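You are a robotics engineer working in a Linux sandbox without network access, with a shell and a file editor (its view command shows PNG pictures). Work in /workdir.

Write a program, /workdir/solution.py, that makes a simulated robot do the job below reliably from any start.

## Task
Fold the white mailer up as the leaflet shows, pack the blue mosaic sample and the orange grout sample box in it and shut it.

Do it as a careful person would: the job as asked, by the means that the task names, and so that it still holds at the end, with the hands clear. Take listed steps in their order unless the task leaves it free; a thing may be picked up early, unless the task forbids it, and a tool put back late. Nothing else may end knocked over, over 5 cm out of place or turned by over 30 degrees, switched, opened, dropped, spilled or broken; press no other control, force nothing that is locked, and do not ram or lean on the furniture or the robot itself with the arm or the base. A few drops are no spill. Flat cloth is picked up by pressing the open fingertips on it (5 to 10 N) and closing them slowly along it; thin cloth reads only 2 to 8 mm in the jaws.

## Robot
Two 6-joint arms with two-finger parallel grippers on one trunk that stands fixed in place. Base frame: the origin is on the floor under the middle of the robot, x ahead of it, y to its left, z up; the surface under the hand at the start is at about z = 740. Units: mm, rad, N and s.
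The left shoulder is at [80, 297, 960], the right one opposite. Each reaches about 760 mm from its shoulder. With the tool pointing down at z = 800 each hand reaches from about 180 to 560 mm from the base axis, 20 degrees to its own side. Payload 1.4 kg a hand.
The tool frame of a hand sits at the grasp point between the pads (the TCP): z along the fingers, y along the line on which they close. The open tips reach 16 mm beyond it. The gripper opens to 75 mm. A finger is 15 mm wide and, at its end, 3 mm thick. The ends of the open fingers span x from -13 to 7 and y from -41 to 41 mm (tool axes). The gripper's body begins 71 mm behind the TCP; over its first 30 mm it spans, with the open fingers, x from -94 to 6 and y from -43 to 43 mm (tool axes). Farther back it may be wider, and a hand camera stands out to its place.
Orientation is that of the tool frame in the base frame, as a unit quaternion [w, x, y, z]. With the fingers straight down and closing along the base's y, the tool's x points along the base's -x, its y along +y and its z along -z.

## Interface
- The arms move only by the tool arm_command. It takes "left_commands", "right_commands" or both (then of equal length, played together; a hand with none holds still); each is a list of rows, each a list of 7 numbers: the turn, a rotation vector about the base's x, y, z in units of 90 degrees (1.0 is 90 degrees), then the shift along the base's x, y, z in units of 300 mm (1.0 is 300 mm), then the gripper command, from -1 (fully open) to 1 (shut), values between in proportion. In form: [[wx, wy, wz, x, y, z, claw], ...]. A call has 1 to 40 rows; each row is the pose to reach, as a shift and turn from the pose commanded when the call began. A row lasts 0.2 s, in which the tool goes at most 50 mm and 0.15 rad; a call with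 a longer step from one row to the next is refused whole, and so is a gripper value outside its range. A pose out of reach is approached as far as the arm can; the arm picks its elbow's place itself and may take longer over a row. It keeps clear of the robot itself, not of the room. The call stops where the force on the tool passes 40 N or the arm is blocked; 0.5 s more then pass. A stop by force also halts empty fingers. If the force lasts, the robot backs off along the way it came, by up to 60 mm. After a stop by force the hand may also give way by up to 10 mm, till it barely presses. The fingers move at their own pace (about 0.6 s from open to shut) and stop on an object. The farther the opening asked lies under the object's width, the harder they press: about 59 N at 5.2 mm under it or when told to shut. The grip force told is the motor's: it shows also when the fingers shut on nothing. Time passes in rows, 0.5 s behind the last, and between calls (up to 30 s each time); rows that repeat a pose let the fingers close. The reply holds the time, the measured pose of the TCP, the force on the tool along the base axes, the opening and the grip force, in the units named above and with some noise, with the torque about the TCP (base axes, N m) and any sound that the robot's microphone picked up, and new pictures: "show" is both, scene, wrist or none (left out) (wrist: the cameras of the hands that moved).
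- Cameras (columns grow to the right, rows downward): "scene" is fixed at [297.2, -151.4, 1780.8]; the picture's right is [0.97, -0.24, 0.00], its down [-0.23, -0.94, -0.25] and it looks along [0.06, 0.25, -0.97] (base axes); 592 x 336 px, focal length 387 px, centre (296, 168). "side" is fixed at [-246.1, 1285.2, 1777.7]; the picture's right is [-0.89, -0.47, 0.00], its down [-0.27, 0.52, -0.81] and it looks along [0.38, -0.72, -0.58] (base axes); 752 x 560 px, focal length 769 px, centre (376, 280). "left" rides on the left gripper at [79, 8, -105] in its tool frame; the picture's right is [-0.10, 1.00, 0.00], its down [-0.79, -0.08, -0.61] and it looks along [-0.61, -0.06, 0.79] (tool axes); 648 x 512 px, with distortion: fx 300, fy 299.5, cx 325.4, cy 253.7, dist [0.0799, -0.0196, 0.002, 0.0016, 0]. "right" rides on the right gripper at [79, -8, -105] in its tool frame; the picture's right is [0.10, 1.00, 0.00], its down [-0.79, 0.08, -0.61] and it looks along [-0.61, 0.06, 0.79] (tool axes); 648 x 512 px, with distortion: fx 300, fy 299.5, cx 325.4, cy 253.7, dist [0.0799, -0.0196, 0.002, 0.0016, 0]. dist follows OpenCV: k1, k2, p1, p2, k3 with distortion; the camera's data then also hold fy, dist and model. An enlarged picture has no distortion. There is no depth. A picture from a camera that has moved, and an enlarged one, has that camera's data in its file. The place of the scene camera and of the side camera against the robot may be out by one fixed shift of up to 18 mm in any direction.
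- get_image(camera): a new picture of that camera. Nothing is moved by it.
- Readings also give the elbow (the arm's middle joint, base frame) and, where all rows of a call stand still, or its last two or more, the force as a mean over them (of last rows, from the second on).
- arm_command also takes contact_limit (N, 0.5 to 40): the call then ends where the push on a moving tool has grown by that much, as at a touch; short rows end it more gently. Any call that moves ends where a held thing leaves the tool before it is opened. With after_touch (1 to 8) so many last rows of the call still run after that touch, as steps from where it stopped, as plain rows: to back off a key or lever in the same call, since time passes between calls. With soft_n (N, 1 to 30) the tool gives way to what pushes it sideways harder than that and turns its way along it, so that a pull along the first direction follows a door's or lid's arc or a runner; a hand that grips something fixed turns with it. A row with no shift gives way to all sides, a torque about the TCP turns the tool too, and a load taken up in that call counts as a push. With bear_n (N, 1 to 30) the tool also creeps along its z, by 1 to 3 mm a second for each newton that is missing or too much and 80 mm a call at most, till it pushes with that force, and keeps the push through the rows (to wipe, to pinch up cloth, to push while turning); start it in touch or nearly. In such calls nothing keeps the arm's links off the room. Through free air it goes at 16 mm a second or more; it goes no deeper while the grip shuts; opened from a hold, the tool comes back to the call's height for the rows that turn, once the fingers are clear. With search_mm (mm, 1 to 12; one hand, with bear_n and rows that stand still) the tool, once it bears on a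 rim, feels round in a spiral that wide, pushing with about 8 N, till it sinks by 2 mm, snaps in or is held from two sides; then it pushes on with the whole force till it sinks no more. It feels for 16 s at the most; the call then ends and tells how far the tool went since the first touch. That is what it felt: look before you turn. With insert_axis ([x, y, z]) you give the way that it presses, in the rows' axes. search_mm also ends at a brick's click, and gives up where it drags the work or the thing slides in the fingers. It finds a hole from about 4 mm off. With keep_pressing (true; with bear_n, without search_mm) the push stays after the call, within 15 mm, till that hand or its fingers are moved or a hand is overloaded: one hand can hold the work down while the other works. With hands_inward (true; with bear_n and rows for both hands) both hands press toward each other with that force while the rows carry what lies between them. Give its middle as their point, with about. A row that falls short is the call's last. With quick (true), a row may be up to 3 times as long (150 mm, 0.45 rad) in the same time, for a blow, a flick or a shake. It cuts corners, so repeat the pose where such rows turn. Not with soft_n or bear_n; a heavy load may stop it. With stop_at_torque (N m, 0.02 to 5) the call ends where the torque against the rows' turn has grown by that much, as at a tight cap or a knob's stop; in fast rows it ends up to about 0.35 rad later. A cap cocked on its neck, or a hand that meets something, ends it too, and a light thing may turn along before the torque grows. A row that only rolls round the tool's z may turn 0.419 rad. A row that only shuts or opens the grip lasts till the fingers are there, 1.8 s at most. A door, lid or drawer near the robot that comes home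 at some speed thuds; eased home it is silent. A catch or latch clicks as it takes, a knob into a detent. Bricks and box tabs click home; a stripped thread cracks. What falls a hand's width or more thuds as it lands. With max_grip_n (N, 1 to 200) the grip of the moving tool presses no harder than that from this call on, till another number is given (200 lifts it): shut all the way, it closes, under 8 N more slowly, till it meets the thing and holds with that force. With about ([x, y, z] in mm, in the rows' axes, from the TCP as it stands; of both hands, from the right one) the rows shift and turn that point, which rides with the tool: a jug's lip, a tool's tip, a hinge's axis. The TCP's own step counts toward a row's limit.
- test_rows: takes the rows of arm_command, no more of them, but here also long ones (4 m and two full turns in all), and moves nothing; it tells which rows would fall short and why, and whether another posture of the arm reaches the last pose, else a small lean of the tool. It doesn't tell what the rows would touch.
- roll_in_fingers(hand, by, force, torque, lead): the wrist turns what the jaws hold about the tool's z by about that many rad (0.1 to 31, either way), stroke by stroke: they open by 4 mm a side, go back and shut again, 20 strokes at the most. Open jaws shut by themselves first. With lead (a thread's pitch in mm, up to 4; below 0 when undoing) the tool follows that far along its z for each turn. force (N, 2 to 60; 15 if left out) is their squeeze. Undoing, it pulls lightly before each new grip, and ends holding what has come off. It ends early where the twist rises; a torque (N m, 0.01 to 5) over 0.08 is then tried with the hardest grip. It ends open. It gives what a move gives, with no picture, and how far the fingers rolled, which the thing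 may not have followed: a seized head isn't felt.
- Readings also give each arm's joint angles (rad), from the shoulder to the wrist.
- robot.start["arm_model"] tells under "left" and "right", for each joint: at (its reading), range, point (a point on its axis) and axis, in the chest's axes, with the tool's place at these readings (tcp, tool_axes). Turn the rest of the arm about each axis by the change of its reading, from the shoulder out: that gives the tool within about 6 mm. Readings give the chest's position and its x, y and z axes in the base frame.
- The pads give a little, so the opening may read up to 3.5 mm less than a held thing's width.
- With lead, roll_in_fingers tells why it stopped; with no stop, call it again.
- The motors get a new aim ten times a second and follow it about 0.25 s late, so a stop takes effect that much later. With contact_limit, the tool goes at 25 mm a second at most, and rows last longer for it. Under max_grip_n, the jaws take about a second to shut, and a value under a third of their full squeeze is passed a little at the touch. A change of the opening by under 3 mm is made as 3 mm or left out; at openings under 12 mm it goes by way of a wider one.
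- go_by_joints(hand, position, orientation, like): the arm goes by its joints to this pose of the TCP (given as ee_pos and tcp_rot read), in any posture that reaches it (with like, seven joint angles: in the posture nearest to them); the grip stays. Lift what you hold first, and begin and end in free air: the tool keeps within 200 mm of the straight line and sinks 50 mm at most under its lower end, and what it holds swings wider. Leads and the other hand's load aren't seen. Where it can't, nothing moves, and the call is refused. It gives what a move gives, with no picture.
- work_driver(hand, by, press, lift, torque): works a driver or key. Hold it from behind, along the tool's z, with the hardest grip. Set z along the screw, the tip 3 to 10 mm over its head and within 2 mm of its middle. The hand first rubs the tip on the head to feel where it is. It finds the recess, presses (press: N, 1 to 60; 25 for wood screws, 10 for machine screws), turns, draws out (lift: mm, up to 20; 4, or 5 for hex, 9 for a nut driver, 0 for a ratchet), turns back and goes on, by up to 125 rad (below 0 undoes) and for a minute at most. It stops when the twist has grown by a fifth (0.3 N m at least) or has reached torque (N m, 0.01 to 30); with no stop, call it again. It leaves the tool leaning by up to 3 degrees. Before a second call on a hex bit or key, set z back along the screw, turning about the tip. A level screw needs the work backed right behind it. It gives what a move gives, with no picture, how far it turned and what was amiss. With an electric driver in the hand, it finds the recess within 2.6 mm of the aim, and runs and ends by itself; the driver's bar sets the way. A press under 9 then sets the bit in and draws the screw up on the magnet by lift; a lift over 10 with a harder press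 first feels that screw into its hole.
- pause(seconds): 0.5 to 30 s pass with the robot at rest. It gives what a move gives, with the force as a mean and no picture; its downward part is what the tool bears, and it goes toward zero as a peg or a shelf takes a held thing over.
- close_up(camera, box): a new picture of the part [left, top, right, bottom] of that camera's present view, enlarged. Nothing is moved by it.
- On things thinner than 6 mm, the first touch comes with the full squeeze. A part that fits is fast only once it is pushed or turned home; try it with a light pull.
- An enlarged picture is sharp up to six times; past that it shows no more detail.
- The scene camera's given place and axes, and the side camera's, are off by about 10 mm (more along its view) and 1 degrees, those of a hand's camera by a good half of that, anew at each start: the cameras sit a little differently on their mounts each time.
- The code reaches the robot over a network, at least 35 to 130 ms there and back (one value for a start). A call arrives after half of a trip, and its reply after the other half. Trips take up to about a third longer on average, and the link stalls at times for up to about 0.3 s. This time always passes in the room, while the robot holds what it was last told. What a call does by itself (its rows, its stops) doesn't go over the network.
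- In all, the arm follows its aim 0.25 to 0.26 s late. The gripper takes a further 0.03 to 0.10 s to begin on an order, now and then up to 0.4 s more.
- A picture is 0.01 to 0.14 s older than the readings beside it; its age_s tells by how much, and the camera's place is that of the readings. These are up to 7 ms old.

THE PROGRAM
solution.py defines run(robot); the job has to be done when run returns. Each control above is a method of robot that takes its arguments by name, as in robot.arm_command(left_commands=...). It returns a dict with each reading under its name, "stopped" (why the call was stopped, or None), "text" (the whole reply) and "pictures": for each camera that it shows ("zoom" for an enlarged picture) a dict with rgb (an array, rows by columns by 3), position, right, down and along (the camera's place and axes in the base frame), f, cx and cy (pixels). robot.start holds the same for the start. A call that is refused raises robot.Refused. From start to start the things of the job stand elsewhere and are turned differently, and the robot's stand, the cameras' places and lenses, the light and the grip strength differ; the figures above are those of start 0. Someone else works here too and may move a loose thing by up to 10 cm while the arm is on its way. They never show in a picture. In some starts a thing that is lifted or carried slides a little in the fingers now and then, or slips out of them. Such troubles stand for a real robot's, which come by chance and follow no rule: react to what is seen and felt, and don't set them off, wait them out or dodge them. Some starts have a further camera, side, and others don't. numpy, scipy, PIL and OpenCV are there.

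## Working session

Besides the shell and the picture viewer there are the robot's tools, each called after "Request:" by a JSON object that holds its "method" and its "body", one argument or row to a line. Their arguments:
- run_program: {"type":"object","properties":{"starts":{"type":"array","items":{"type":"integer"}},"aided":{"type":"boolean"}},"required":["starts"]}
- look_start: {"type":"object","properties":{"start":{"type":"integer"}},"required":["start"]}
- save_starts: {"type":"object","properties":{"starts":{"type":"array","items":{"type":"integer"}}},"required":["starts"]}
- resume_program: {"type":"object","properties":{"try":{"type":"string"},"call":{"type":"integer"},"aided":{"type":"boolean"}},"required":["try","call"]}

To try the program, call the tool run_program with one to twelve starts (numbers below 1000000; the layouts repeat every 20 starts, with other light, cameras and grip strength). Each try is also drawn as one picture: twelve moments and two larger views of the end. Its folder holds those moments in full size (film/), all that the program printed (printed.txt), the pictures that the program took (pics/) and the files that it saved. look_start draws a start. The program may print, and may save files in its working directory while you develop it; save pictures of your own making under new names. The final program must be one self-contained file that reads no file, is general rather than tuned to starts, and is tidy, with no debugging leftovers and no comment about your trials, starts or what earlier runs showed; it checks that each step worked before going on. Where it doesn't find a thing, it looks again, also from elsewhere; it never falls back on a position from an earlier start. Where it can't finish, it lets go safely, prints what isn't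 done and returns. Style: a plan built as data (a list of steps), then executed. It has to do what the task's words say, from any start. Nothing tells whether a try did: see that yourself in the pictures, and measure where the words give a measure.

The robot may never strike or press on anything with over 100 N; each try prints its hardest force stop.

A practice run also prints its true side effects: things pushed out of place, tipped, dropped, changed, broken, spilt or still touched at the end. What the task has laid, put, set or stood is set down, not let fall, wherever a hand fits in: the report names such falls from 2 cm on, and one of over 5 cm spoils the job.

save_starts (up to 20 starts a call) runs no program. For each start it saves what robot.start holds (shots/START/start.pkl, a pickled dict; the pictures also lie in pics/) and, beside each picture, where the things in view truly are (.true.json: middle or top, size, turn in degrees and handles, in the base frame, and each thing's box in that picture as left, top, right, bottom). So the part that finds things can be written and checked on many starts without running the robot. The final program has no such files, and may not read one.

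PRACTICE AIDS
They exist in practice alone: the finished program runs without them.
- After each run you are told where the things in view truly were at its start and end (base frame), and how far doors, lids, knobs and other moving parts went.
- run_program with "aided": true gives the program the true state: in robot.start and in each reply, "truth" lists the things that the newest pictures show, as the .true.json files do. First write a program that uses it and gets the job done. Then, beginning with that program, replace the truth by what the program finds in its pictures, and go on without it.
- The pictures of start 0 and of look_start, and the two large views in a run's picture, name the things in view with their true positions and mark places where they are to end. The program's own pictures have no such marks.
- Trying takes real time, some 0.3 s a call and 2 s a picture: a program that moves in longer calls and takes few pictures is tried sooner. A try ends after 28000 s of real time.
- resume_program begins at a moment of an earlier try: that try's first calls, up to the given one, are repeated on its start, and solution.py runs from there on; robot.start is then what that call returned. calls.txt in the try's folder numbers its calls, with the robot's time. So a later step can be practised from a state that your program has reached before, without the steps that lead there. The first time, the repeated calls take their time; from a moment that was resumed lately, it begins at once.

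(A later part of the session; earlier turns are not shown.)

```bash
cd /workdir/dev; cat folds.py
```

```text
# ---------------------------------------------------------------- folding

FLIPS = (1, -1)
PIN = 12.0


def jaw(crease, roll, inner, gap):
    """The middle of the fingertips when the one on the crease's inner side stands at inner."""
    return inner + crease.ray(roll) * gap / 2


def pinch_ear(bench, side, wall):
    """Lifts the wall's ear off the table: one fingertip pins the card, the other bears on the ear's edge."""
    name, along, slant, top = "%s %s ear" % (side, wall), 90 * SIGN[wall], -2.5, 34
    hand, crease, behind = bench.hands[side], Crease(bench.mailer, name), (-3, -1.5, -4.5)[bench.attempt % 3]
    if bench.mailer.angles[name] > 9:
        return
    lean, flip = bench.choose(side, product((0, -10, 10, -20, 20), FLIPS), lambda lean, flip: [
        (jaw(crease, a, crease.at(along, -3, 0, 3), 66), crease.axes(a, lean, flip), 66, bench.mailer) for a in (slant, top)], PANELS)

    def stop(inner, roll, gap, jaws=None, pin=0.0, rest=0.0, pull=0.0):
        half = crease.ray(roll) * gap / 2
        return inner + half, crease.axes(roll, lean, flip), jaws, wrench((-half, pin * DOWN), (half, rest * DOWN - pull * crease.out))

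    def inner():
        return hand.pose()[0] - crease.ray(slant) * hand.gap / 2

    bench.approach(side, *stop(crease.at(along, behind, 0, 45), slant, 66)[:2], 66, max_grip_n=200)
    crease = Crease(bench.mailer, name)
    bench.go(side, stop(crease.at(along, behind, 0, 9), slant, 66))
    bench.settle(side, within=0.8)
    if not bench.touch(side, DOWN, 15, 4):
        raise Trouble("the blank was not felt")
    bench.go(side, stop(inner(), slant, 66, None, 22, 3))
    while hand.grip < 2 and hand.jaws > 55:
        bench.go(side, (None, None, hand.jaws - 3.2), rest=3)
    bench.go(side, (None, None, None, stop(inner(), slant, 62, None, 24, 2, 6)[3]))
    if hand.grip < 10:
        bench.go(side, (None, None, hand.jaws - 3.2), rest=3)
    bench.note("squeeze", side)  #dev
    pivot = inner()
    bench.go(side, *[stop(pivot, a, hand.gap, None, 22, -0.5, 6) for a in range(1, top + 1, 3)], turn=1.6)
    bench.note("rolled", side)  #dev
    bench.wait(3)
    bench.let_go(side, WIDE, 40 * crease.ray(top + 60))
    bench.look({name: 17})
    if bench.mailer.angles[name] < 9:
        raise Trouble("the ear did not come up")


def raise_wall(bench, side, wall, top, place):
    """Takes the raised ear by its edges and turns the wall up with it; on the way the blank slides to place."""
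    pinch_ear(bench, side, wall)
    hand, along, slant, start = bench.hands[side], 127 * SIGN[side], -3.0, bench.mailer
    now, far = max(0, start.angles[wall]), max(0, place[0] - start.place[0]) * (wall == "back")
    carry = 22 + far / 7
    share = [(slant, 0), (12, 0), (22, 0.3 if far > 40 else 0), (carry + 1, 1), (top, 1)]
    course = [(a, np.interp(a, *zip(*share))) for a in np.arange(slant, 22, 4)]
    course += [(np.interp(t, [s for _, s in share[2:4]], [22, carry + 1]), t) for t in np.linspace(share[2][1], 1, 8)]
    course += [(a, 1) for a in np.linspace(carry + 1, top, 8)[1:]]
    course = [(now + slant, 0)] + [(a, t) for a, t in course if a > now + slant + 1]

    def stage(roll, t):
        mailer = start.but({wall: roll - slant}, place=start.place + t * (place - start.place))
        return Crease(mailer, wall), mailer

    def poses(lean, flip):
        for roll, t in course[::-4] + course[:1]:
            crease, mailer = stage(roll, t)
            yield crease.at(along, 33, roll - slant, 3), crease.axes(roll, lean, flip), 56, mailer

    lean, flip = bench.choose(side, product((0, 10, -10, 20, -20), FLIPS), poses,
                              (wall, "%s %s ear" % (side, wall), side + " outer", side + " wing"))
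    crease = Crease(start, wall)
    bench.approach(side, crease.at(along, 32, now, 55), crease.axes(now + slant, lean, flip), 70)
    start, crease = bench.mailer, Crease(bench.mailer, wall)
    bench.go(side, (crease.at(along, 32, now, 9), crease.axes(now + slant, lean, flip)))
    bench.settle(side)
    if not bench.touch(side, -crease.ray(now + 90), 15, 4):
        raise Trouble("the blank was not felt")
    height = (hand.pose()[0] - crease.origin) @ crease.ray(now + 90)
    bench.go(side, (crease.at(along, 32.5, now, height), crease.axes(now + slant, lean, flip), 0, 3 * DOWN), rest=3, max_grip_n=50)
    bench.note("edge grip", side)  #dev
    if not 51 < hand.gap < 58.5:
        raise Trouble("the ear is not between the fingers")
    radius, height = ((hand.pose()[0] - crease.origin) @ crease.ray(now + a) for a in (0, 90))
    stops = []
    for roll, t in course[1:]:
        crease, _ = stage(roll, t)
        stops.append((crease.at(along, radius, roll - slant, height), crease.axes(roll, lean, flip), None,
                      wrench((-30 * crease.ray(roll), (1.5 + 4 * max(0, roll - carry) / 40) * DOWN))))
    bench.go(side, *stops, step=8, turn=3)
    bench.settle(side, within=2)
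    bench.note("raised", side)  #dev
    bench.mailer = stage(top, 1)[1]
    bench.look({wall: top + 2}, 12)
    if bench.mailer.angles[wall] < 0.8 * top:
        raise Trouble("the %s wall did not come up" % wall)


def stand_off(bench, side):
    """The hand lets go of what it may hold and backs off a little."""
    hand = bench.hands[side]
    if not hand.is_free():
        bench.let_go(side, min(hand.gap + 20, WIDE), 50 * unit(0.25 * UP - hand.pose()[1][:, 2]))
    bench.forget(side)


def pin_floor(bench, side):
    """Holds the floor down with the fingertips."""
    mailer = bench.mailer
    spot = mailer.at(-25, 10, CARD)
    option = bench.choose(side, product((-25, -15, -35), (15, 30), (180, 225)), lambda *option: [
        (spot, mailer.axes(*option), 0, mailer.but({"back": a})) for a in (mailer.angles["back"], 108)], ("floor",))
    bench.fly(side, spot + 40 * UP, mailer.axes(*option), 0)
    bench.go(side, (spot + 5 * UP,), (spot, None, None, 15 * DOWN), step=20)


def bend_back_wall(bench, side):
    """Takes the lid by its wing and bends the back wall so far over that it stands upright by itself afterwards."""
    hand, helper, now = bench.hands[side], OTHER[side], bench.mailer.angles["back"]
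    crease = Crease(bench.mailer, "back")
    along, radius, lean = bench.choose(side, [(-106, 103, -69), (-108, 100, -66), (-108, 110, -72), (-100, 100, -72)], lambda along, radius, lean: [
        (crease.at(along, radius, a), crease.axes(a - 90, lean, -1), CARD, bench.mailer.but({"back": a})) for a in (now, 149)],
        ("lid", "right wing"), 14)
    tip, R = crease.at(along, radius, now), crease.axes(now - 90, lean, -1)
    bench.fly(side, tip - 62 * R[:, 2], R, 34)
    bench.go(side, (tip,), step=20)
    bench.settle(side)
    bench.go(side, (None, None, 0), rest=3, max_grip_n=200)
    bench.note("wing grip", side)  #dev
    if hand.gap < 1:
        raise Trouble("the wing is not between the fingers")
    along, *way = crease.locate(hand.pose()[0])
    radius = math.hypot(*way)
    stand_off(bench, helper)
    pin_floor(bench, helper)
    bench.look({"back": now - 3}, 8)
    crease = Crease(bench.mailer, "back")

    def stop(angle, torque, lid=0):
        hinge, across = crease.at(-90, 63, angle), torque / 63
        tip = crease.at(along, 63, angle) + (radius - 63) * crease.ray(angle + lid)
        down = np.interp(angle, (70, 95, 110, 130, 150), (1, 6, 2 * across, 0.9 * across, 0.45 * across))
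        return tip, crease.axes(angle + lid - 90, lean, -1), None, wrench((hinge - tip, across * crease.ray(angle + 90) - down * crease.ray(angle)))

    def bending(angle):
        return 1.75 * angle + 75 + 38 * max(0, angle - 136)

    def bend(*angles):
        for angle in (a for a in angles if a > now):
            bench.go(side, stop(angle, bending(angle)), step=10, turn=4)

    bend(62, 75, 90, 104)
    bench.let_go(helper, 0, bench.mailer.way(-50, 130, 60))
    bench.park(helper)
    bend(115, 127, 138)
    with suppress(Trouble):
        bend(144, 149)
        bench.wait(6)
    bench.truth("held", ["scene"])  #dev
    bench.go(side, *[stop(a, 4.4 * (a - 88), -5 * (a < 95)) for a in range(140, 89, -10)], step=10, turn=4)
    bench.note("back", side); bench.truth("", ["scene"])  #dev
    bench.let_go(side, 30, -62 * hand.pose()[1][:, 2])
    bench.mailer = bench.mailer.but({"left back ear": -18, "right back ear": -18})
    bench.look({"back": 87, "lid": -2}, 6)
    if bench.mailer.angles["back"] < 79:
        raise Trouble("the back wall does not stay up")


def take_wall(bench, side, place=None):
    """Takes the front wall over by its faces and stands it upright, with the floor at place."""
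    hand, mailer = bench.hands[side], bench.mailer
    crease, now = Crease(mailer, "front"), mailer.angles["front"]
    along, lean, flip = bench.choose(side, product((-68, -62), (-40, -30, -50), FLIPS), lambda along, lean, flip: [
        (crease.at(along, 36, a) - back * crease.axes(a - 90, lean, flip)[:, 2], crease.axes(a - 90, lean, flip), jaws, mailer.but({"front": a}))
        for a, jaws, back in [(now, 28, 0), (now, 28, 50), (90, CARD, 0)]], ("front", "right front ear"), 11)
    tip, R = crease.at(along, 36, now), crease.axes(now - 90, lean, flip)
    bench.fly(side, tip - 50 * R[:, 2], R, 28)
    bench.go(side, (tip,), step=20)
    bench.settle(side)
    bench.go(side, (None, None, 0), rest=3, max_grip_n=50)
    bench.note("face grip", side)  #dev
    if hand.gap < 1:
        raise Trouble("the front wall is not between the fingers")
    tip, R = hand.goal = hand.pose()
    now = crease.angle_of(R[:, 1] * np.sign(R[:, 1] @ crease.ray(now + 90))) - 90
    shift = -(tip - crease.origin) @ crease.ray(now + 90) / sind(now)
    bench.mailer = mailer.but({"front": now}, place=mailer.place + shift * crease.out * (1, 1, 0))
    bench.carry(side, "front")
    bench.go(side, bench.holding(bench.mailer, 3))
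    stand_off(bench, OTHER[side])
    bench.note("taken %.0f shift %.1f" % (now, shift), side)  #dev
    slide(bench, side, place or bench.mailer.place, 89)


def slide(bench, side, place, angle=None):
    """Slides the floor to place while the held front wall turns to that angle; then bears down so that the floor stays there."""
    start = bench.feel()
    hand, first = bench.hands[side], start.angles["front"]
    stages = [start.but({"front": first + t * ((angle or first) - first)}, place=start.place + t * (place - start.place)) for t in np.linspace(0, 1, 9)]
    bench.go(side, *[bench.holding(stage, 3) for stage in stages], step=12, turn=4)
    bench.settle(side, within=2)
    for _ in range(3):
        height = hand.pose()[0][2]
        hand.goal, hand.way = (hand.pose()[0], hand.goal[1]), np.zeros(6)
        bench.go(side, (None, None, None, bench.holding(stages[-1], PIN)[3]))
        if hand.pose()[0][2] > height - 1.5:
            break
    hand.goal = hand.pose()[0], hand.goal[1]
    bench.note("pinned", side)  #dev
    bench.look()
    if hand.gap < 1 or np.linalg.norm((bench.mailer.place - place) * (1, 1, 2)) > 30:
        raise Trouble("the mailer did not slide along")


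def tip_on(mailer, name, along, radius, R):
    """Where the shut fingertips stand when they touch the panel's outer face there."""
    crease, angle = Crease(mailer, name), mailer.angles[name]
    way, balls = crease.ray(angle + 90), fingers(0)
    balls = balls[balls[:, 2] > -5]
    return crease.at(along, radius, angle, -CARD / 2) - way * (balls[:, :3] @ R.T @ way + balls[:, 3]).max()


def folding(mailer, name, lever):
    """The force that folds the panel on, at that distance from its crease."""
    crease, angle = Crease(mailer, name), mailer.angles[name]
    return crease.ray(angle + 90) * crease.stiffness * (0.4 * max(angle, 0) + 17) / lever


EAR_LEANS = {"left back ear": {0: (-10, 32, 247), 105: (-15, 30, 247), 150: (-42, 30, 247)},
             "left front ear": {0: (12, 30, 265)},
             "right back ear": {0: (5, -58, 190), 105: (-45, -45, 135), 145: (-45, -30, 112)},
             "right front ear": {0: (-25, -45, 270), 105: (0, -45, 247), 145: (0, -32, 228)}}


def fold_ear(bench, side, wall):
    """Pushes an ear in by its foot, so far that it springs back only to square."""
    mailer, name = bench.feel(), "%s %s ear" % (side, wall)
    first, leans = mailer.angles[name], EAR_LEANS[name]

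    def stop(angle, *change):
        stage = mailer.but({name: angle})
        R = mailer.axes(*[np.interp(angle, list(leans), lean) + c for lean, c in zip(zip(*leans.values()), change)])
        height = np.interp(angle, (0, 95, 150), (17, 27, 14))
        return tip_on(stage, name, SIGN[wall] * (64 + height), 42, R), R, 0, folding(stage, name, 42), stage

    def entry(*change):
        tip, R = stop(first, *change)[:2]
        tip = tip - 11 * Crease(mailer, name).ray(first + 90)
        return tip - 50 * R[:, 2], tip, R

    angles = [first + 10] + [a for a in (35, 60, 85, 105, 122, 138, 150, 155) if a > first + 15]
    change = bench.choose(side, product((0, 7, -7), (0, 7, -7), (0, 12, -12)), lambda *change: [
        (tip, R, 0, stage) for tip, R, _, _, stage in (stop(a, *change) for a in angles[::-1])]
        + [(tip, entry(*change)[2], 0, mailer) for tip in entry(*change)[:2]], (name,), 14)
    above, behind, R = entry(*change)
    bench.fly(side, above, R, 0)
    bench.go(side, (behind,), step=20, rest=0)
    bench.track(side, [stop(a, *change)[:4] for a in angles], 2, step=12)
    bench.truth("ear", ["scene"])  #dev
    bench.wait(5)
    bench.go(side, *[(*stop(a, *change)[:3], NO_PUSH) for a in (135, 115, 95)], step=12, rest=0)
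    bench.let_go(side, 0, -75 * stop(95, *change)[1][:, 2])
    bench.look({name: 91, "back": 82} if name == "left back ear" else {name: 91})
    if bench.mailer.angles[name] < 72:
        raise Trouble("the %s does not stay in" % name)


def stand_back_wall(bench, side):
    """Presses the folded back ear down by its top edge, which draws the back wall upright."""
    name, mailer = side + " back ear", bench.feel()
    first, last = (Crease(mailer.but({"back": a}), name).at(123, 28, mailer.angles[name]) for a in (mailer.angles["back"], 93))
    R = mailer.axes(*bench.choose(side, product((-20, -27), (0, 8), (270, 260)), lambda *option: [
        (last, mailer.axes(*option), 0, mailer.but({"back": 93}))], (name,), 14))
    bench.fly(side, first + 25 * UP, R, 0)
    bench.go(side, (first + 4 * UP,), step=20)
    bench.settle(side)
    bench.go(side, (first, None, None, DOWN), (last, None, None, mailer.way(-1.2, 0, -3)), step=4, rest=2)
    bench.note("stood", side); bench.truth("stood", ["scene"])  #dev
    bench.let_go(side, 0, mailer.way(-12, 0, 40))
    bench.look({"back": 89})
    if bench.mailer.angles["back"] < 82:
        raise Trouble("the back wall does not stand upright")


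def roll_side(bench, side):
    """Gets under the tilted side and sweeps it up; then one finger backs the outer wall and the other rolls the inner wall in.

    A side that was rolled before and has sprung open is taken between the fingers at once."""
    holder, s = OTHER[side], SIGN[side]
    parts = outer, top, inner, *_ = [side + " " + name for name in ("outer", "top", "inner", "front ear", "back ear")]
    risen, curled = bench.mailer.angles[outer], min(bench.mailer.angles[top] + bench.mailer.angles[inner], 150)
    sprung = risen > 30 and curled > 75

    def stop(rise, curl, along, lean, flip):
        share = np.interp(curl, (0, 24, 111, 158, 180), (0, 12, 99, 99, 67))
        stage = bench.mailer.but({outer: rise, top: share, inner: curl - share}, tilt=0)
        crease = Crease(stage, outer)
        upper = Crease(stage, inner).at(along, np.interp(curl, (100, 150), (41, 47)), curl - share, -3.5)
        if curl < 50:
            roll, gap, backing = -56, np.interp(rise, (30, 80), (0, 70)), 0
            force = unit(folding(stage, inner, 1)) * np.linalg.norm(folding(stage, outer, 100))
        else:
            out, up = ((upper - crease.origin) @ crease.ray(a) for a in (rise - 90, rise))
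            roll = np.interp(curl, (125, 155, 180), (0, 9, 5)) - math.degrees(math.atan2(max(0, up - 38), 3 - out))
            gap = (3 - out) / cosd(roll) + max(0, sind(roll)) * (64 - up) - CARD
            force = unit(folding(stage, inner, 1)) * np.interp(curl, (50, 110, 160), (1.8, 3.3, 3.8))
            roll, backing = roll + rise - 90, np.interp(curl, (50, 140), (1.5, 3.5))
        half = crease.ray(roll) * (gap + CARD) / 2
        push = wrench((-half, force), (half, -backing * crease.ray(rise - 90)))
        return upper + half, crease.axes(roll, lean, flip), gap, push, stage

    def entry(along, lean, flip):
        if sprung:
            tip, R, gap, _, _ = stop(risen, curled, along, lean, flip)
            return [(tip - back * R[:, 2], R, min(gap + 20, WIDE)) for back in (60, 0)]
        return [(Crease(flat, outer).at(along, out, 0, up), Crease(flat, outer).axes(-56, lean, flip), 0)
                for out, up in ((160, 60), (140, 37), (99, 35))]

    course = [(rise, curled if sprung else 0.3 * rise) for rise in (28, 41, 54, 66, 78, 90) if rise > risen or rise == 90]
    course += [(90, curl) for curl in (40, 55, 70, 85, 100, 115, 130, 145, 158) if curl > course[-1][1]]
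    flat, tilt = bench.feel(), 0 if risen > 20 else 13 * s
    bench.go(holder, bench.holding(flat), bench.holding(flat.but(tilt=tilt)), step=5, turn=2)
    bench.settle(holder)
    flat = bench.feel()
    option = bench.choose(side, product((-8, -2), (-29, -33, -36), (s,)), lambda *option: [(*pose, flat) for pose in entry(*option)] + [
        (tip, R, gap, stage) for tip, R, gap, _, stage in (stop(*key, *option) for key in course[::-2])], parts, 14)
    bench.mailer = flat.but(tilt=tilt)
    bench.fly(side, *entry(*option)[0])
    bench.go(side, *entry(*option)[1:], step=12, rest=0)
    bench.truth("under", ["scene"])  #dev
    bench.mailer = flat
    bench.move({holder: [bench.holding(flat), bench.holding(flat, PIN)], side: [(None, None, None, UP)]}, step=5, turn=2)
    bench.feel()
    bench.track(side, [stop(*key, *option)[:4] for key in course], 2, step=12)
    tip, R, _, _, stage = stop(90, 180, *option)
    bench.mailer = stage.but({top: 69, inner: 111})
    bench.go(side, (tip, R, 0, NO_PUSH), step=20, rest=5, max_grip_n=20)
    clamp(bench, side, (200, 200), 11.5)


def clamp(bench, side, forces, width):
    """Squeezes the rolled wall, harder each time, till its foot has slid home."""
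    for force in forces:
        bench.go(side, (None, None, 0), rest=6, max_grip_n=force)
        bench.note("clamp %d" % force, side); bench.truth("", ["scene"])  #dev
        if 5 < bench.hands[side].gap < width:
            return
    raise Trouble("the %s inner wall is not down" % side)


def seat_side(bench, side):
    """Presses the rolled wall down with the palm, while the jaws keep its tabs over their slots, till both tabs have clicked."""
    hand = bench.hands[side]
    crease = Crease(bench.mailer, side + " outer")
    R = crease.axes(0, -47, SIGN[side])

    def press(height, force, jaws=None):
        tip = crease.at(16, crease.locate(hand.pose()[0])[1], 0, height)
        bench.go(side, (tip, R, jaws, wrench((-55 * crease.along, force * DOWN))), step=10, turn=4, rest=2)
        bench.note("press %d" % force, side); bench.truth("", ["scene"])  #dev

    for _ in range(3):
        bench.go(side, (None, None, 15, NO_PUSH), max_grip_n=200)
        press(25, 0)
        bench.settle(side, within=4)
        clamp(bench, side, (6, 20, 200), 10.5)
        for force in (9, 14, 19):
            press(16, force)
        height = crease.locate(hand.pose()[0])[2]
        for force in (18, 23, 27, 31):
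            if bench.clicks < 2 or force < 25:
                press(height - 1, force, 16)
        press(height, 2)
        if bench.clicks >= 2:
            bench.mailer = bench.mailer.but({"front": 89, "back": 89, side + " top": 88, side + " inner": 92,
                                             side + " front ear": 90, side + " back ear": 90})
            return
    raise Trouble("the %s tabs do not click" % side)


def note_side_grip(bench, side):
    """The jaws have squared that side wall; their readings tell where the mailer is."""
    bench.anchor(side)
    tip, R = bench.hands[side].goal
    across = R[:, 1] * np.sign(R[:, 1] @ bench.mailer.way(0, 1, 0))
    heading = math.degrees(math.atan2(-across[0], across[1]))
    foot = rz(heading) @ vec(bench.mailer.locate(tip)[0], SIGN[side] * 99.6, 0)
    bench.mailer = bench.mailer.but(place=(*(tip - foot)[:2], heading))
    bench.carry(side, side + " outer")
    bench.note("holds", side); bench.truth("holds", ["scene"])  #dev


def straddle(bench, side):
    """Brings the open jaws down over a standing side wall; the wrist leans away from the lid."""
    def pose(lean, back):
        crease = Crease(bench.mailer, side + " outer")
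        R = crease.axes(0, lean, SIGN[side])
        return crease.at(-3, -3.4, 0, 29) - back * R[:, 2], R, 36

    lean, = bench.choose(side, product((-32, -26, -18, -8)), lambda lean: [(*pose(lean, back), bench.mailer) for back in (0, 60)],
                         [side + " " + name for name in ("outer", "top", "inner", "front ear", "back ear")], 3)
    bench.approach(side, *pose(lean, 60))
    bench.go(side, pose(lean, 0), step=15)
    bench.settle(side)


def take_side(bench, side):
    """Takes a finished side wall from above."""
    straddle(bench, side)
    bench.go(side, (None, None, 0), rest=4, max_grip_n=200)
    if not 5 < bench.hands[side].gap < 13:
        raise Trouble("the %s wall is not between the fingers" % side)
    note_side_grip(bench, side)


def fold_side(bench, side):
    """Folds a side wall up and over its ears and locks it; the hand stays astride it."""
    parts = [side + " " + name for name in ("outer", "top", "inner")]
    if bench.attempt:
        upright, *rivals = (dict(zip(parts, angles)) for angles in ((90, 78, 101), (52, 60, 64), (40, 70, 90), (40, 8, 15), (3, 2, 2)))
        bench.look(upright, 4, (1, 2), rivals)
    outer, top, inner = (bench.mailer.angles[name] for name in parts)
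    if outer > 80 and top + inner > 160:
        straddle(bench, side)
    else:
        bench.clicks = 0
        roll_side(bench, side)
    seat_side(bench, side)


def hold_side(bench, side):
    """Leaves the mailer to the hand that has just folded that side; the other hand lets go."""
    hand, helper = bench.hands[side], bench.hands[OTHER[side]]
    crease = Crease(bench.mailer, side + " outer")
    if bench.is_parked(side):
        straddle(bench, side)
    bench.go(side, (crease.at(-6, crease.locate(hand.pose()[0])[1], 0, 23), crease.axes(0, -29, SIGN[side]), 15, NO_PUSH),
             step=10, turn=4, max_grip_n=200)
    bench.go(side, (None, None, 0), rest=3)
    if not 5 < hand.gap < 13:
        raise Trouble("the %s wall is not between the fingers" % side)
    release(bench, helper.side)
    note_side_grip(bench, side)


def release(bench, side):
    """Lets go of a wall and takes the hand out of the way."""
    hand = bench.hands[side]
    if not bench.is_parked(side):
        bench.go(side, (*hand.pose(), None, NO_PUSH), rest=0, max_grip_n=200)
        bench.let_go(side, 28, 80 * unit(0.7 * UP - hand.pose()[1][:, 2]))
    bench.forget(side)
```

```bash
cd /workdir/dev; cat close.py; cat calib.py
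```

```text
# ---------------------------------------------------------------- packing and shutting

LEAN = -25


class Grasp:
    """How a hand holds a sample by its long sides: how far its tips lie ahead of the middle and over the foot, and its lean."""

    def __init__(self, lean):
        self.ahead, self.over, self.lean = -8.0, 6.5, lean

    def pose(self, state, lift=0.0, pitch=0.0, roll=0.0):
        """The hand's pose for a sample that lies as in state, lifted and with its far end pitched up."""
        spot = Mailer(state[:3])
        return spot.at(self.ahead, 0, state[3] - TABLE + self.over + lift), spot.axes(self.lean - pitch, roll, 180)

    def state(self, tip, R):
        heading = math.degrees(math.atan2(-R[0, 1], R[1, 1]))
        return vec(*(tip - rz(heading) @ vec(self.ahead, 0, 0))[:2], heading, tip[2] - self.over)


def is_packed(bench, name):
    """Whether the sample lies on its part of the floor, clear of the tuck flap and the wings."""
    kind, state = SAMPLES[name], bench.samples[name]
    x, y, z = bench.mailer.locate(state[[0, 1, 3]])
    reach = np.abs(rz(state[2] - bench.mailer.place[2])) @ kind.size / 2
    return x - reach[0] > -60 and x + reach[0] < 67 and abs(y - kind.across) < 15 and z < 12


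def pick(bench, side, name):
    """Takes a sample, if there is room with the lean that the hand needs later under the lid."""
    hand, kind, state = bench.hands[side], SAMPLES[name], bench.samples[name]
    jaws = kind.size[1] + 17
    ways = sorted((0, 180, -180), key=lambda turn: abs(state[2] + turn - 60))
    lean, roll, turn = bench.choose(side, product((LEAN, -10, 5), (0, 8, -8), ways), lambda lean, roll, turn: [
        (*Grasp(lean).pose(state + (0, 0, turn, 0), lift, 0, roll), jaws, bench.mailer) for lift in (0, 30, 60)], ("samples", "floor"), 6)
    grasp = Grasp(lean)
    bench.fly(side, *grasp.pose(state + (0, 0, turn, 0), 60, 0, roll), jaws)
    seen = bench.spot_sample(side, name, state)
    if seen is None:
        raise Trouble("the %s is not where it was" % name)
    state = bench.samples[name] = seen + (0, 0, turn, 0)
    for lift, step in ((22, 20), (0, 8)):
        bench.go(side, grasp.pose(state, lift, 0, roll), step=step)
        bench.settle(side)
    bench.go(side, (None, None, 0), rest=5, max_grip_n=kind.grip)
    bench.note("sample grip", side)  #dev
    if abs(hand.gap - kind.size[1]) > 5:
        raise Trouble("the %s is not between the fingers" % name)
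    bench.load = side, grasp
    bring(bench, side, name, grasp.pose(state, 25, 0, roll))


def bring(bench, side, name, *poses, step=25):
    """Carries the sample through these poses of the hand."""
    hand, kind = bench.hands[side], SAMPLES[name]
    try:
        bench.go(side, *[(*pose, None, kind.weight * UP) for pose in poses], step=step, tries=0)
    finally:
        bench.samples[name] = bench.load[1].state(*hand.pose())
    if abs(hand.gap - kind.size[1]) > 6:
        raise Trouble("the %s has slipped out" % name)


def pack(bench, side, name):
    """Carries a sample low up to the mailer, lifts it over the wall and sets it down on the floor."""
    kind = SAMPLES[name]

    def spot(x, y, z):
        return vec(*bench.mailer.at(x, y, 0)[:2], bench.mailer.place[2], TABLE + z)

    if not bench.load:
        if bench.attempt:
            bench.seek_sample(side, name, vec(*bench.samples[name][:2], TABLE + 8))
        if is_packed(bench, name):
            return
        pick(bench, side, name)
    grasp, (x, y, heading, height) = bench.load[1], bench.samples[name]
    pitch, lever = grasp.lean - LEAN, kind.size[0] / 2 + grasp.ahead
    clear = 78 + lever * sind(pitch)
    if bench.mailer.locate(vec(x, y, 0))[1] < -150:
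        bring(bench, side, name, grasp.pose(spot(0, -195, height - TABLE + 5)), grasp.pose(spot(-10, -170, clear), 0, pitch))
    else:
        bring(bench, side, name, grasp.pose(vec(x, y, heading, TABLE + clear), 0, pitch))
    bench.look(visits=(0, 0))
    bring(bench, side, name, *[grasp.pose(spot(x, kind.across, clear), 0, pitch) for x in (-15, 4)])
    seen = None if pitch else bench.spot_sample(side, name, bench.samples[name])
    if seen is not None:
        slid = bench.samples[name] - seen
        back = slid[:2] @ bench.mailer.way(1, 0, 0)[:2]
        grasp.ahead += back * (abs(back) > 4)
        grasp.over += min(slid[3], 8) * (slid[3] > 4)
    bench.note("over the box %s" % vars(grasp), side); bench.truth("over", ["scene"])  #dev

    def resting(angle, lift=0.0):
        """The near end on the floor, the far end still pitched up by that angle."""
        x = 4 - lever + lever * cosd(angle) - grasp.over * sind(angle)
        return grasp.pose(spot(x, kind.across, CARD + lever * sind(angle)), lift, pitch)

    for lift in (72, 10):
        bring(bench, side, name, resting(pitch, lift), step=15)
        bench.settle(side)
    bench.go(side, (*resting(pitch, -0.5), None, NO_PUSH), step=4, rest=2)
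    bench.track(side, [(*resting(a), None, 0.12 * kind.grip * DOWN) for a in np.arange(pitch - 5, -1, -5)], 0.25 * kind.grip, rest=1)
    bench.note("set down", side)  #dev
    bench.let_go(side, kind.size[1] + 12, bench.mailer.way(-12, 0, 85))
    bench.forget(side)
    bench.samples[name] = spot(4, kind.across, CARD)
    seen = bench.spot_sample(side, name, bench.samples[name])
    bench.look()
    if seen is not None:
        bench.samples[name] = seen
    if seen is None or not is_packed(bench, name):
        raise Trouble("the %s does not lie in its place" % name)


def pin_wall(bench, side):
    """Holds the mailer down with the fingertips on top of that side wall."""
    mailer, s = bench.mailer, SIGN[side]
    spot = mailer.at(0, s * 100, 67)
    R = mailer.axes(*bench.choose(side, product((0, -15), (s * 30, s * 38), (180, 180 + s * 30, 180 + s * 60)), lambda *option: [
        (spot, mailer.axes(*option), 0, mailer.but({"lid": a})) for a in (0, 30, 60)], [side + " " + name for name in ("outer", "top", "inner")]))
    bench.approach(side, spot + 30 * UP, R, 0)
    spot = bench.mailer.at(0, s * 100, 67)
    bench.go(side, (spot + 6 * UP,), step=15)
    bench.settle(side)
    bench.go(side, (spot, None, None, mailer.way(0, -2 * s, -20)), rest=2)
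    bench.note("pin", side)  #dev
    if bench.hands[side].pose()[0][2] < spot[2] - 8:
        raise Trouble("the %s wall is not under the fingers" % side)


def fold_wing(bench, side):
    """One finger pushes the wing round while the other backs the lid, so far that the wing springs back only to square."""
    bench.look()
    mailer, name = bench.mailer, side + " wing"
    crease, first = Crease(mailer, name), mailer.angles[name]

    def stop(angle, lean, yaw):
        stage = mailer.but({name: angle})
        forward, inward = crease.ray(90 - yaw), crease.ray(180 - yaw)
        R = frame(sind(lean) * inward - cosd(lean) * crease.along, cosd(lean) * inward + sind(lean) * crease.along)
        pusher = crease.at(199, 40, angle, -2) - forward * np.interp(angle, (40, 100), (3.5, 0))
        gap = max(0, (pusher - crease.origin) @ crease.up + np.interp(angle, (95, 115), (6, 1.5)))
        force = folding(stage, name, 40)
        backing = -min(0, force @ crease.up) * crease.up
        return pusher - forward * gap / 2, R, gap, wrench((forward * gap / 2, force), (-forward * gap / 2, backing)), stage

    def entry(*option):
        tip, R, gap = stop(first, *option)[:3]
        tip = tip - (6 if gap else 14) * crease.ray(first + 90)
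        return tip - (60 if gap else 45) * R[:, 2], tip, R, gap and gap + 16

    angles = [a for a in (10, 30, 50, 70, 90, 105, 120, 135, 147, 157) if a > first + 3]
    option = bench.choose(side, product((55, 62, 48), (0, 6, -6, 12)), lambda *option: [
        (tip, R, gap, stage) for tip, R, gap, _, stage in (stop(a, *option) for a in angles[::-2])]
        + [(tip, *entry(*option)[2:], mailer) for tip in entry(*option)[:2]], (name, "lid"), 16)
    outside, behind, R, gap = entry(*option)
    bench.fly(side, outside, R, gap, max_grip_n=200)
    bench.go(side, (behind,), step=20, rest=0)
    bench.track(side, [stop(a, *option)[:4] for a in angles], 2, step=12)
    bench.wait(5)
    bench.note("wing", side); bench.truth("wing", ["scene"])  #dev
    tip, R, gap, _, _ = stop(100, *option)
    bench.go(side, (stop(135, *option)[0], R, stop(135, *option)[2], NO_PUSH), (tip, R, gap + 14), step=12)
    bench.go(side, (tip - 60 * R[:, 2],), step=20, rest=0)
    bench.look({name: 95})
    if bench.mailer.angles[name] < 86:
        raise Trouble("the %s does not stay in" % name)


def flap_stop(mailer, angle, lid, along, lean, flip, torque=0.0):
    """The stop of a hand that holds the flap at that angle and bears down along the lid."""
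    stage = mailer.but({"flap": angle, "lid": lid})
    crease = Crease(stage, "flap")
    tip, twist = crease.at(along, 36, angle), torque * cross(crease.out, crease.up)
    push = wrench((crease.at(along, 0) - tip, -6 * crease.out - crease.up * torque / 124)) + np.r_[0, 0, 0, twist]
    return tip, crease.axes(angle - 90, lean, flip), None, push, stage


def take_flap(bench, side, later=()):
    """Steadies the lid by its tuck flap, with room to turn to the later (flap, lid) angles; a hand that held it before lets go."""
    hand, mailer, s = bench.hands[side], bench.mailer, SIGN[side]
    now, lid = mailer.angles["flap"], mailer.angles["lid"]
    option = bench.choose(side, product((s * 66, s * 73), (s * 62, s * 72, s * 80, s * 88, s * 50), (-1, 1)), lambda *option: [
        (tip - back * R[:, 2], R, CARD, stage) for back in (0, 50)
        for tip, R, _, _, stage in (flap_stop(mailer, *key, *option) for key in [(now, lid), *later * (back == 0)])],
        ("flap",), 22)
    tip, R = flap_stop(mailer, now, lid, *option)[:2]
    bench.fly(side, tip - 50 * R[:, 2], R, 46)
    bench.go(side, (tip,), step=20)
    bench.settle(side)
    bench.go(side, (None, None, 0), rest=3, max_grip_n=200)
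    bench.note("flap grip", side)  #dev
    if hand.gap < 1:
        raise Trouble("the flap is not between the fingers")
    if bench.flap_hold:
        leave_flap(bench, OTHER[side])
    bench.flap_hold = side, option
    bench.go(side, flap_stop(mailer, now, lid, *option)[:4])


def leave_flap(bench, side):
    if bench.flap_hold:
        bench.go(side, (None, None, None, NO_PUSH), rest=0)
        bench.let_go(side, 30, -60 * bench.hands[side].pose()[1][:, 2])
        bench.forget(side)


def fold_flap(bench, side):
    """Turns the tuck flap in the jaws, only so far that it stays springy and holds the lid later."""
    mailer = bench.mailer
    spring, angles = Crease(mailer, "flap").stiffness, [a for a in range(8, 129, 20) if a > mailer.angles["flap"]]
    take_flap(bench, side, [(a, -a / 8) for a in angles[::-2]])
    option = bench.flap_hold[1]
    bench.go(side, *[flap_stop(mailer, a, -a / 8, *option, spring * (17 + 0.4 * a))[:4] for a in angles], step=12, turn=5)
    bench.wait(6)
    bench.note("flap", side); bench.truth("flap", ["scene"])  #dev
    bench.go(side, *[flap_stop(mailer, a, (60 - a) / 6, *option, spring * (a - 75))[:4] for a in (105, 90, 75)], step=12, turn=5)
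    leave_flap(bench, side)
    bench.look({"flap": 75, "lid": -2})
    if bench.mailer.angles["flap"] < 62:
        raise Trouble("the flap does not stay folded")


def astride(mailer, slope, lean):
    """Tool axes with the jaws across the lid's front crease; the finger nearer the robot stands lower by slope degrees."""
    crease = Crease(mailer, "flap")
    return crease.axes(crease.angle_of(mailer.way(cosd(slope), 0, sind(slope))), lean, -1)


def tip_lid(bench, side):
    """Pushes the lid half way down, so that its wings enter and it stays leaning over the mailer."""
    mailer = bench.mailer
    upright = 90 - mailer.angles["back"]

    def stop(angle, lean):
        stage = mailer.but({"lid": angle + upright})
        R = astride(mailer, max(0, angle - 20), lean)
        return tip_on(stage, "lid", 0, 103, R), R, 0, folding(stage, "lid", 103), stage

    first = mailer.angles["lid"] - upright
    angles = [a for a in (8, 16, 24, 32, 40) if a > first] + [48]
    lean, = bench.choose(side, product((-45, -52, -38)), lambda lean: [
        (tip, R, 0, stage) for tip, R, _, _, stage in (stop(a, lean) for a in (first, *angles))], ("lid", "flap"), 22)
    tip, R = stop(first - 7, lean)[:2]
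    bench.fly(side, tip - 55 * R[:, 2], R, 0)
    bench.go(side, (tip,), step=20, rest=0)
    bench.track(side, [stop(a, lean)[:4] for a in angles], 2.5, step=12)
    bench.wait(3)
    bench.go(side, *[(*stop(a, lean)[:3], NO_PUSH) for a in (36, 22)], step=12, rest=0)
    bench.let_go(side, 0, 50 * UP)
    bench.look({"lid": 26 + upright})
    if bench.mailer.angles["lid"] - upright < 15:
        raise Trouble("the lid does not lean over the mailer")


def shut_lid(bench, side):
    """One finger tucks the flap in behind the front wall while the other leads the lid down and then presses it home."""
    hand, mailer = bench.hands[side], bench.mailer
    upright, rest = 90 - mailer.angles["back"], mailer.angles["flap"]

    def stop(lid, flap, press, lean):
        stage = mailer.but({"lid": lid + upright, "flap": 90 if press else flap})
        crease = Crease(stage, "flap")
        reach = 28 if press else np.clip((3 - 36 * cosd(lid + flap)) / cosd(lid), 10, 28)
        first, second = crease.at(0, -reach, 0, -CARD / 2), crease.at(0, 36, flap, -CARD / 2)
        tucking = crease.ray(flap + 90) * crease.stiffness * min(1.3 * (flap - rest), flap - rest + 8) / 36
        leading = press or max(0, 4 * (lid - start[0]) + 30 - np.linalg.norm(tucking) * (36 + 124 * cosd(flap))) / (124 - reach)
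        if press:
            second, tucking = first + mailer.way(-40 * cosd(flap), 0, 40 * sind(flap)), 0 * UP
        R, half = crease.axes(crease.angle_of(second - first) + 180, lean, -1), (second - first) / 2
        push = wrench((-half, crease.up * leading), (half, tucking))
        return first + half + 6 * abs(sind(lean)) * crease.ray(crease.angle_of(half) - 90), R, 2 * np.linalg.norm(half), push, stage

    start = mailer.angles["lid"] - upright, rest, 0
    course = [(start[0] + t * (54 - start[0]), rest + u * (113 - rest), 0) for t, u in ((0.2, 0.24), (0.4, 0.48), (0.6, 0.72), (0.8, 0.9), (1, 1))]
    course += [(59, 114, 0), (64, 114, 0), (68, 108, 0), (71, -20, 3), (75, 0, 3)]
    home = [(82, 10, 4), (88, 12, 5), (90, 12, 10), (90, 12, 16)]
    if start[0] > 70:
        start, course, home = (min(start[0], 88), 10, 3), [], [key for key in home if key[0] >= min(start[0], 90)]
    lean, = bench.choose(side, product((-45, -52, -38)), lambda lean: [
        (tip, R, gap, stage) for tip, R, gap, _, stage in (stop(*key, lean) for key in [start, *course[::2], *home[::2]])], ("lid", "flap"), 22)
    tip, R, gap, _, _ = stop(*start, lean)
    bench.fly(side, tip + 35 * UP, R, gap + 4)
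    bench.go(side, (tip + 8 * UP,), step=15)
    bench.settle(side)
    bench.track(side, [stop(*key, lean)[:4] for key in course[:-2]], 3.5, step=12, rest=1)
    bench.track(side, [stop(*key, lean)[:4] for key in course[-2:] + home], 2, step=12, rest=1)
    bench.wait(8)
    bench.note("lid pressed", side)  #dev
    bench.let_go(side, hand.gap, 60 * UP)
    bench.park(side)
    bench.look({"lid": 90 + upright}, 2, (1, 2))
    if bench.mailer.angles["lid"] - upright < 84:
        raise Trouble("the lid does not stay shut")


# ---------------------------------------------------------------- the flat blank as a calibration target

OUTLINE = [
    [(-126.7, 11), (-126.7, 100)], [(-124.5, 100), (-122.5, 135)], [(-122, 135), (-110, 159.5), (-70, 159.5)],
    [(-65.5, 160), (-65.5, 166.5)], [(-61.7, 168), (-58.2, 233.6), (-46, 233.6)], [(-21, 233.6), (21, 233.6)],
    [(46, 233.6), (58.2, 233.6), (61.7, 168)], [(65.5, 166.5), (65.5, 160)],
    [(70, 159.6), (110.2, 159.6), (122.5, 135)], [(123, 135), (125, 100)],
    [(131, 97.5), (135.2, 109.5), (147.5, 122.6), (165.8, 136.3), (183, 146), (227.5, 146), (245, 92)],
    [(254, 87.5), (290, 87.5)], [(309.5, 67), (309.5, 0)],
    [(46.8, 99), (20.5, 99), (20.5, 94.6), (46.8, 94.6), (46.8, 99)],
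    [(-20.5, 99), (-46.8, 99), (-46.8, 94.6), (-20.5, 94.6), (-20.5, 99)]]
APEXES = np.array([[5.5, -38.7, -0.5], [5.5, 38.7, -0.5]])


def outline_points():
    points, normals = [], []
    for line in OUTLINE:
        for a, b in zip(np.array(line, float), np.array(line[1:], float)):
            length = np.linalg.norm(b - a)
            t = (b - a) / length
            for s in np.arange(1.5, length - 1.2, 3):
                for m in (1, -1):
                    points.append([a[0] + s * t[0], m * (a[1] + s * t[1]), 3])
                    normals.append([-t[1], m * t[0], 0])
    return np.array(points), np.array(normals)


def fit_blank(pic, p, C, reaches=(34, 24, 14, 8, 4, 3)):
    """Refines a camera's pose (p, C) in the blank's frame; returns it with the count of matched edge points."""
    P, N = outline_points()
    blue = cv2.GaussianBlur(pic["rgb"][..., 2].astype(np.float32), (0, 0), 0.7)
    dark = (cv2.GaussianBlur(pic["rgb"].max(2), (0, 0), 1.5) < 60).astype(np.uint8)
    dark = cv2.dilate(cv2.morphologyEx(dark, cv2.MORPH_OPEN, np.ones((9, 9))), np.ones((11, 11)))
    size = vec(*blue.shape[::-1])
    index = np.arange(len(P))
    for reach in reaches:
        uv = project(pic, (P - p) @ C)
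        along = project(pic, (P + np.cross(N, [0, 0, 0.5]) - p) @ C) - uv
        n = along[:, ::-1] * [1, -1] / (np.linalg.norm(along, axis=1)[:, None] + 1e-9)
        n *= np.sign(((project(pic, (P + 0.5 * N - p) @ C) - uv) * n).sum(1))[:, None]
        s = np.arange(-reach - 1, reach + 1.01, 0.5)
        line = uv[:, None] + s[None, :, None] * n[:, None]
        profile = sample(blue, line)
        fall = (profile[:, :-2] - profile[:, 2:]) * (1 - sample(dark, line, 0)[:, 1:-1])
        k = np.clip(np.argmax(fall * (1 - 0.5 * (s[1:-1] / reach) ** 2), 1), 1, fall.shape[1] - 2)
        a, b, c = fall[index, k - 1], fall[index, k], fall[index, k + 1]
        found = uv + n * (s[1:-1][k] + 0.5 * np.clip(0.5 * (a - c) / np.minimum(a - 2 * b + c, -1e-3), -1, 1))[:, None]
        seen = ((P - p) @ C[:, 2] > 30) & (uv > 4).all(1) & (uv < size - 4).all(1) & (b > 6)

        def miss(x):
            return ((project(pic, (P - p - x[:3]) @ rot(x[3:] / 200) @ C) - found) * n).sum(1)

        for _ in range(4):
            r = miss(np.zeros(6))
            J = np.column_stack([(miss(e) - r) / 1e-3 for e in np.eye(6) * 1e-3])
            w = seen / (1 + (r / max(0.5, reach / 6)) ** 2) ** 2
            information = J.T @ (J * w[:, None])
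            x = -np.linalg.solve(information + 0.01 * np.eye(6), J.T @ (w * r))
            p, C = p + x[:3], rot(x[3:] / 200) @ C
    good = seen & (np.abs(r) < 1.2)
    return p, C, information, good.sum(), good.sum() / max(seen.sum(), 1)


def find_apexes(pics):
    """Pixels of the two open fingertips, from pictures with changing backgrounds."""
    steady = np.percentile([pic["rgb"][..., 2] for pic in pics], 85, axis=0).astype(np.float32)
    out = []
    for a, b in ((170, 328), (328, 490)):
        part = steady[150:300, a:b]
        level = (np.percentile(part[-25:], 5) + np.median(part[:30])) / 2
        big = cv2.resize(part, None, fx=8, fy=8, interpolation=cv2.INTER_CUBIC)
        _, labels, stats, _ = cv2.connectedComponentsWithStats((big < level).astype(np.uint8))
        v, u = np.nonzero(labels == 1 + np.argmax(stats[1:, 4]))
        out.append((a + (u[v < v.min() + 8].mean() + 0.5) / 8, 150 + v.min() / 8))
    return np.array(out)


def adjust(rig, shots, place):
    """Fits both arms' errors and the blank's place (x, y, heading) to the shots."""
    sides, n = list(shots), len(ERROR_PRIOR)
    apexes = {s: find_apexes([shot["pic"] for shot in shots[s]]) for s in sides if len(shots[s]) >= 3}

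    def misfit(x, side):
        hand, error = rig.hands[side], ERROR_PRIOR + x[:n] * ERROR_SIGMA
        origin, B = vec(place[0] + x[n], place[1] + x[n + 1], TABLE), rz(place[2] + x[n + 2] / 4)
        lens_p, lens_C = hand.lens(error)
        out = [x[:n]]
        for shot in shots[side]:
            tip, R = hand.model(shot["q"], shot["lean"], error)
            E = B.T @ R @ lens_C @ shot["C"].T
            out.append(shot["weight"] @ vec(*(B.T @ (tip + R @ lens_p - origin) - shot["p"]), 200 * E[2, 1], 200 * E[0, 2], 200 * E[1, 0]))
        if side in apexes:
            out.append(3 * (project(shots[side][0]["pic"], (APEXES - lens_p) @ lens_C) - apexes[side]).ravel())
        return np.concatenate(out)

    x = np.concatenate([(rig.hands[s].error - ERROR_PRIOR) / ERROR_SIGMA for s in sides] + [np.zeros(3)])
    for _ in range(4):
        H, g = np.diag([0.0] * (len(x) - 3) + [0.003] * 3), np.zeros(len(x))
        for k, s in enumerate(sides):
            own = np.r_[k * n:k * n + n, len(x) - 3:len(x)]
            r = misfit(x[own], s)
            J = np.column_stack([(misfit(x[own] + e, s) - r) / 1e-3 for e in np.eye(n + 3) * 1e-3])
            w = np.ones(len(r))
            w[n:] = 1 / np.sqrt(1 + (r[n:] / 2) ** 2)
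            H[np.ix_(own, own)] += J.T @ (J * w[:, None])
            g[own] += J.T @ (w * r)
        x -= np.linalg.solve(H, g)
    for k, s in enumerate(sides):
        rig.hands[s].error = ERROR_PRIOR + x[k * n:k * n + n] * ERROR_SIGMA
        rig.hands[s].misfit = np.sqrt(np.mean(misfit(np.r_[x[k * n:k * n + n], x[-3:]], s)[n:] ** 2))  #dev
    return place + x[-3:] * [1, 1, 0.25]


def shot_of(hand, pic, place):
    """The hand camera's pose against the blank, which seems to lie at that place; or None."""
    origin, B = vec(place[0], place[1], TABLE), rz(place[2])
    p, C = hand.camera()
    p, C, information, count, share = fit_blank(pic, B.T @ (p - origin), B.T @ C)
    if count < 100 or share < 0.6:
        return None
    spread = np.linalg.inv(information + 1e-4 * np.eye(6)) * 2 + np.diag([0.6] * 3 + [0.4] * 3) ** 2
    return dict(pic=pic, q=hand.q.copy(), lean=hand.lean(), p=p, C=C, weight=np.linalg.cholesky(np.linalg.inv(spread)).T)


def correction(pic, seeming, place):
    """The shift and turn that correct a fixed camera, to which the blank at place seems to lie elsewhere."""
    B, origin = rz(seeming[2]), vec(*seeming[:2], TABLE)
    p, C, information, _, _ = fit_blank(pic, B.T @ (pic["position"] - origin), B.T @ axes_of(pic), (14, 8, 4, 3, 2))
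    B, origin = rz(place[2]), vec(*place[:2], TABLE)
    change = np.r_[p - B.T @ (pic["position"] - origin), 200 * rotvec(C @ axes_of(pic).T @ B)]
    change = np.linalg.solve(information + np.diag([4 / 18 ** 2] * 3 + [4 / 5 ** 2] * 3), information @ change)
    return B @ change[:3], rot(B @ change[3:] / 200)
```

```bash
cd /workdir/dev; for s in 21 24 28; do echo == $s; tail -12 ../runs/076_start$s/out.txt | cut -c1-260; done; ls ../runs/076_start21 | head -30
```

```text
== 21
   choose left 20 ('left wing', (0, 30, 210))
659 t=860 look 3 349/426 [369.2  96.8   6.7] err [-0.6 -2.  -0.1] dbt 0.9 RT=88(93) RI=101(?)
664    pin l tip [ -2.  102.3  66.3] err [-2.   2.3 -0.7] rot [ 0.8  0.1 -0.2] F [  0.2  -2.7 -21. ] rd [ 0.5  1.7 23.2] gap 0.0 grip 42.1
STEP 34 lead the wings in call 664
   choose right 23 ('flap', (-45,))
679 t=886 look 3 176/212 [368.8  97.3   6.7] err [-1.  -1.5 -0. ] dbt 1.3 L=25(26)~1 RT=88(93)
STEP 35 tuck the flap in and shut the lid call 679
   choose right 30 ('lid', (-45,))
699    lid pressed r tip [-56.1  -2.5  72.9] err [-3.5 -2.5 -1.4] rot [-0.4  0.6 -0. ] F [ -0.8  -2.1 -10.2] rd [ 0.2  0.3 14.4] gap 41.0 grip 0.1
706 t=933 look 3 315/368 [368.8  98.7   6.7] err [-1.   0.9 -0. ] dbt 0.9 L=90(91)~1 Fl=85(89) RT=88(93)
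711    T end (array([ 1. , -0.9,  0. ]), 0) 
END 36 t=945 cpu 49
== 24
   choose left 25 ('left wing', (0, 30, 210))
545 t=806 look 2 153/260 [374.5 102.    6.5] err [ 3.  -0.1  0.8] dbt 1.3 F=86(90) RT=88(92)
550    pin l tip [  1.7 102.7  67.8] err [1.7 2.7 0.8] rot [ 1.1 -0.8 -0.1] F [  0.1  -3.6 -21.3] rd [-1.2  2.5 25.5] gap 0.0 grip 38.1
STEP 34 lead the wings in call 550
   choose right 20 ('flap', (-45,))
564 t=834 look 2 116/205 [372.  102.    6.6] err [0.4 0.9 0.9] dbt 1.6 L=22(24)~1 RT=88(92)
STEP 35 tuck the flap in and shut the lid call 564
   choose right 31 ('right wing', (-45,))
581    lid pressed r tip [-51.4  -1.1  72.9] err [ 2.2 -1.1 -1.4] rot [-0.5 -0.6 -0.5] F [-1.  -1.8 -9.2] rd [-1.1 -0.2 13. ] gap 39.6 grip 0.0
587 t=876 look 2 163/254 [372.4 101.8   6.6] err [0.8 0.7 0.8] dbt 1.0 L=104(91)~2 Fl=72(89) RT=88(92)
592    T end (array([-0.8, -0.7, -0.8]), 0) 
END 36 t=888 cpu 35
== 28
   choose left 23 ('left wing', (0, 30, 210))
633 t=907 look 3 236/384 [373.  104.7   4.2] err [ 0.3  0.1 -0.6] dbt 0.9 Fl=80(75) RW=73(96) RT=88(94)
638    pin l tip [  1.  103.6  65.9] err [ 1.   3.6 -1.1] rot [ 1.1 -0.   0.2] F [  0.3  -3.8 -21. ] rd [ 0.4  1.9 20.2] gap 0.0 grip 40.6
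STEP 34 lead the wings in call 638
   choose right 28 ('flap', (-45,))
653 t=936 look 3 216/296 [373.2 103.5   4.4] err [ 0.5 -0.1 -0.4] dbt 1.2 L=21(24)~1 RW=75(96) RT=88(94)
STEP 35 tuck the flap in and shut the lid call 653
   choose right 25 ('right wing', (-45,))
673    lid pressed r tip [-57.1  -3.1  73.1] err [-2.3 -3.1 -1.1] rot [-0.9  0.7  0.1] F [ -0.9  -2.3 -10.1] rd [-1.   0.1 11.8] gap 40.9 grip 0.0
680 t=985 look 3 234/346 [371.5 103.7   4.6] err [-1.2  0.1 -0.1] dbt 0.9 L=96(91)~2 Fl=80(89) RW=77(96) RT=88(94)
685    T end (array([ 1.2, -0.1,  0.1]), 0) 
END 36 t=998 cpu 54
calls.txt
film
film.png
look_058.pkl
look_071.pkl
look_091.pkl
look_095.pkl
look_109.pkl
look_120.pkl
look_141.pkl
look_146.pkl
look_169.pkl
look_173.pkl
look_189.pkl
look_207.pkl
look_226.pkl
look_245.pkl
look_255.pkl
look_258.pkl
look_269.pkl
look_370.pkl
look_389.pkl
look_410.pkl
look_416.pkl
look_465.pkl
look_484.pkl
look_502.pkl
look_515.pkl
look_531.pkl
look_536.pkl
```

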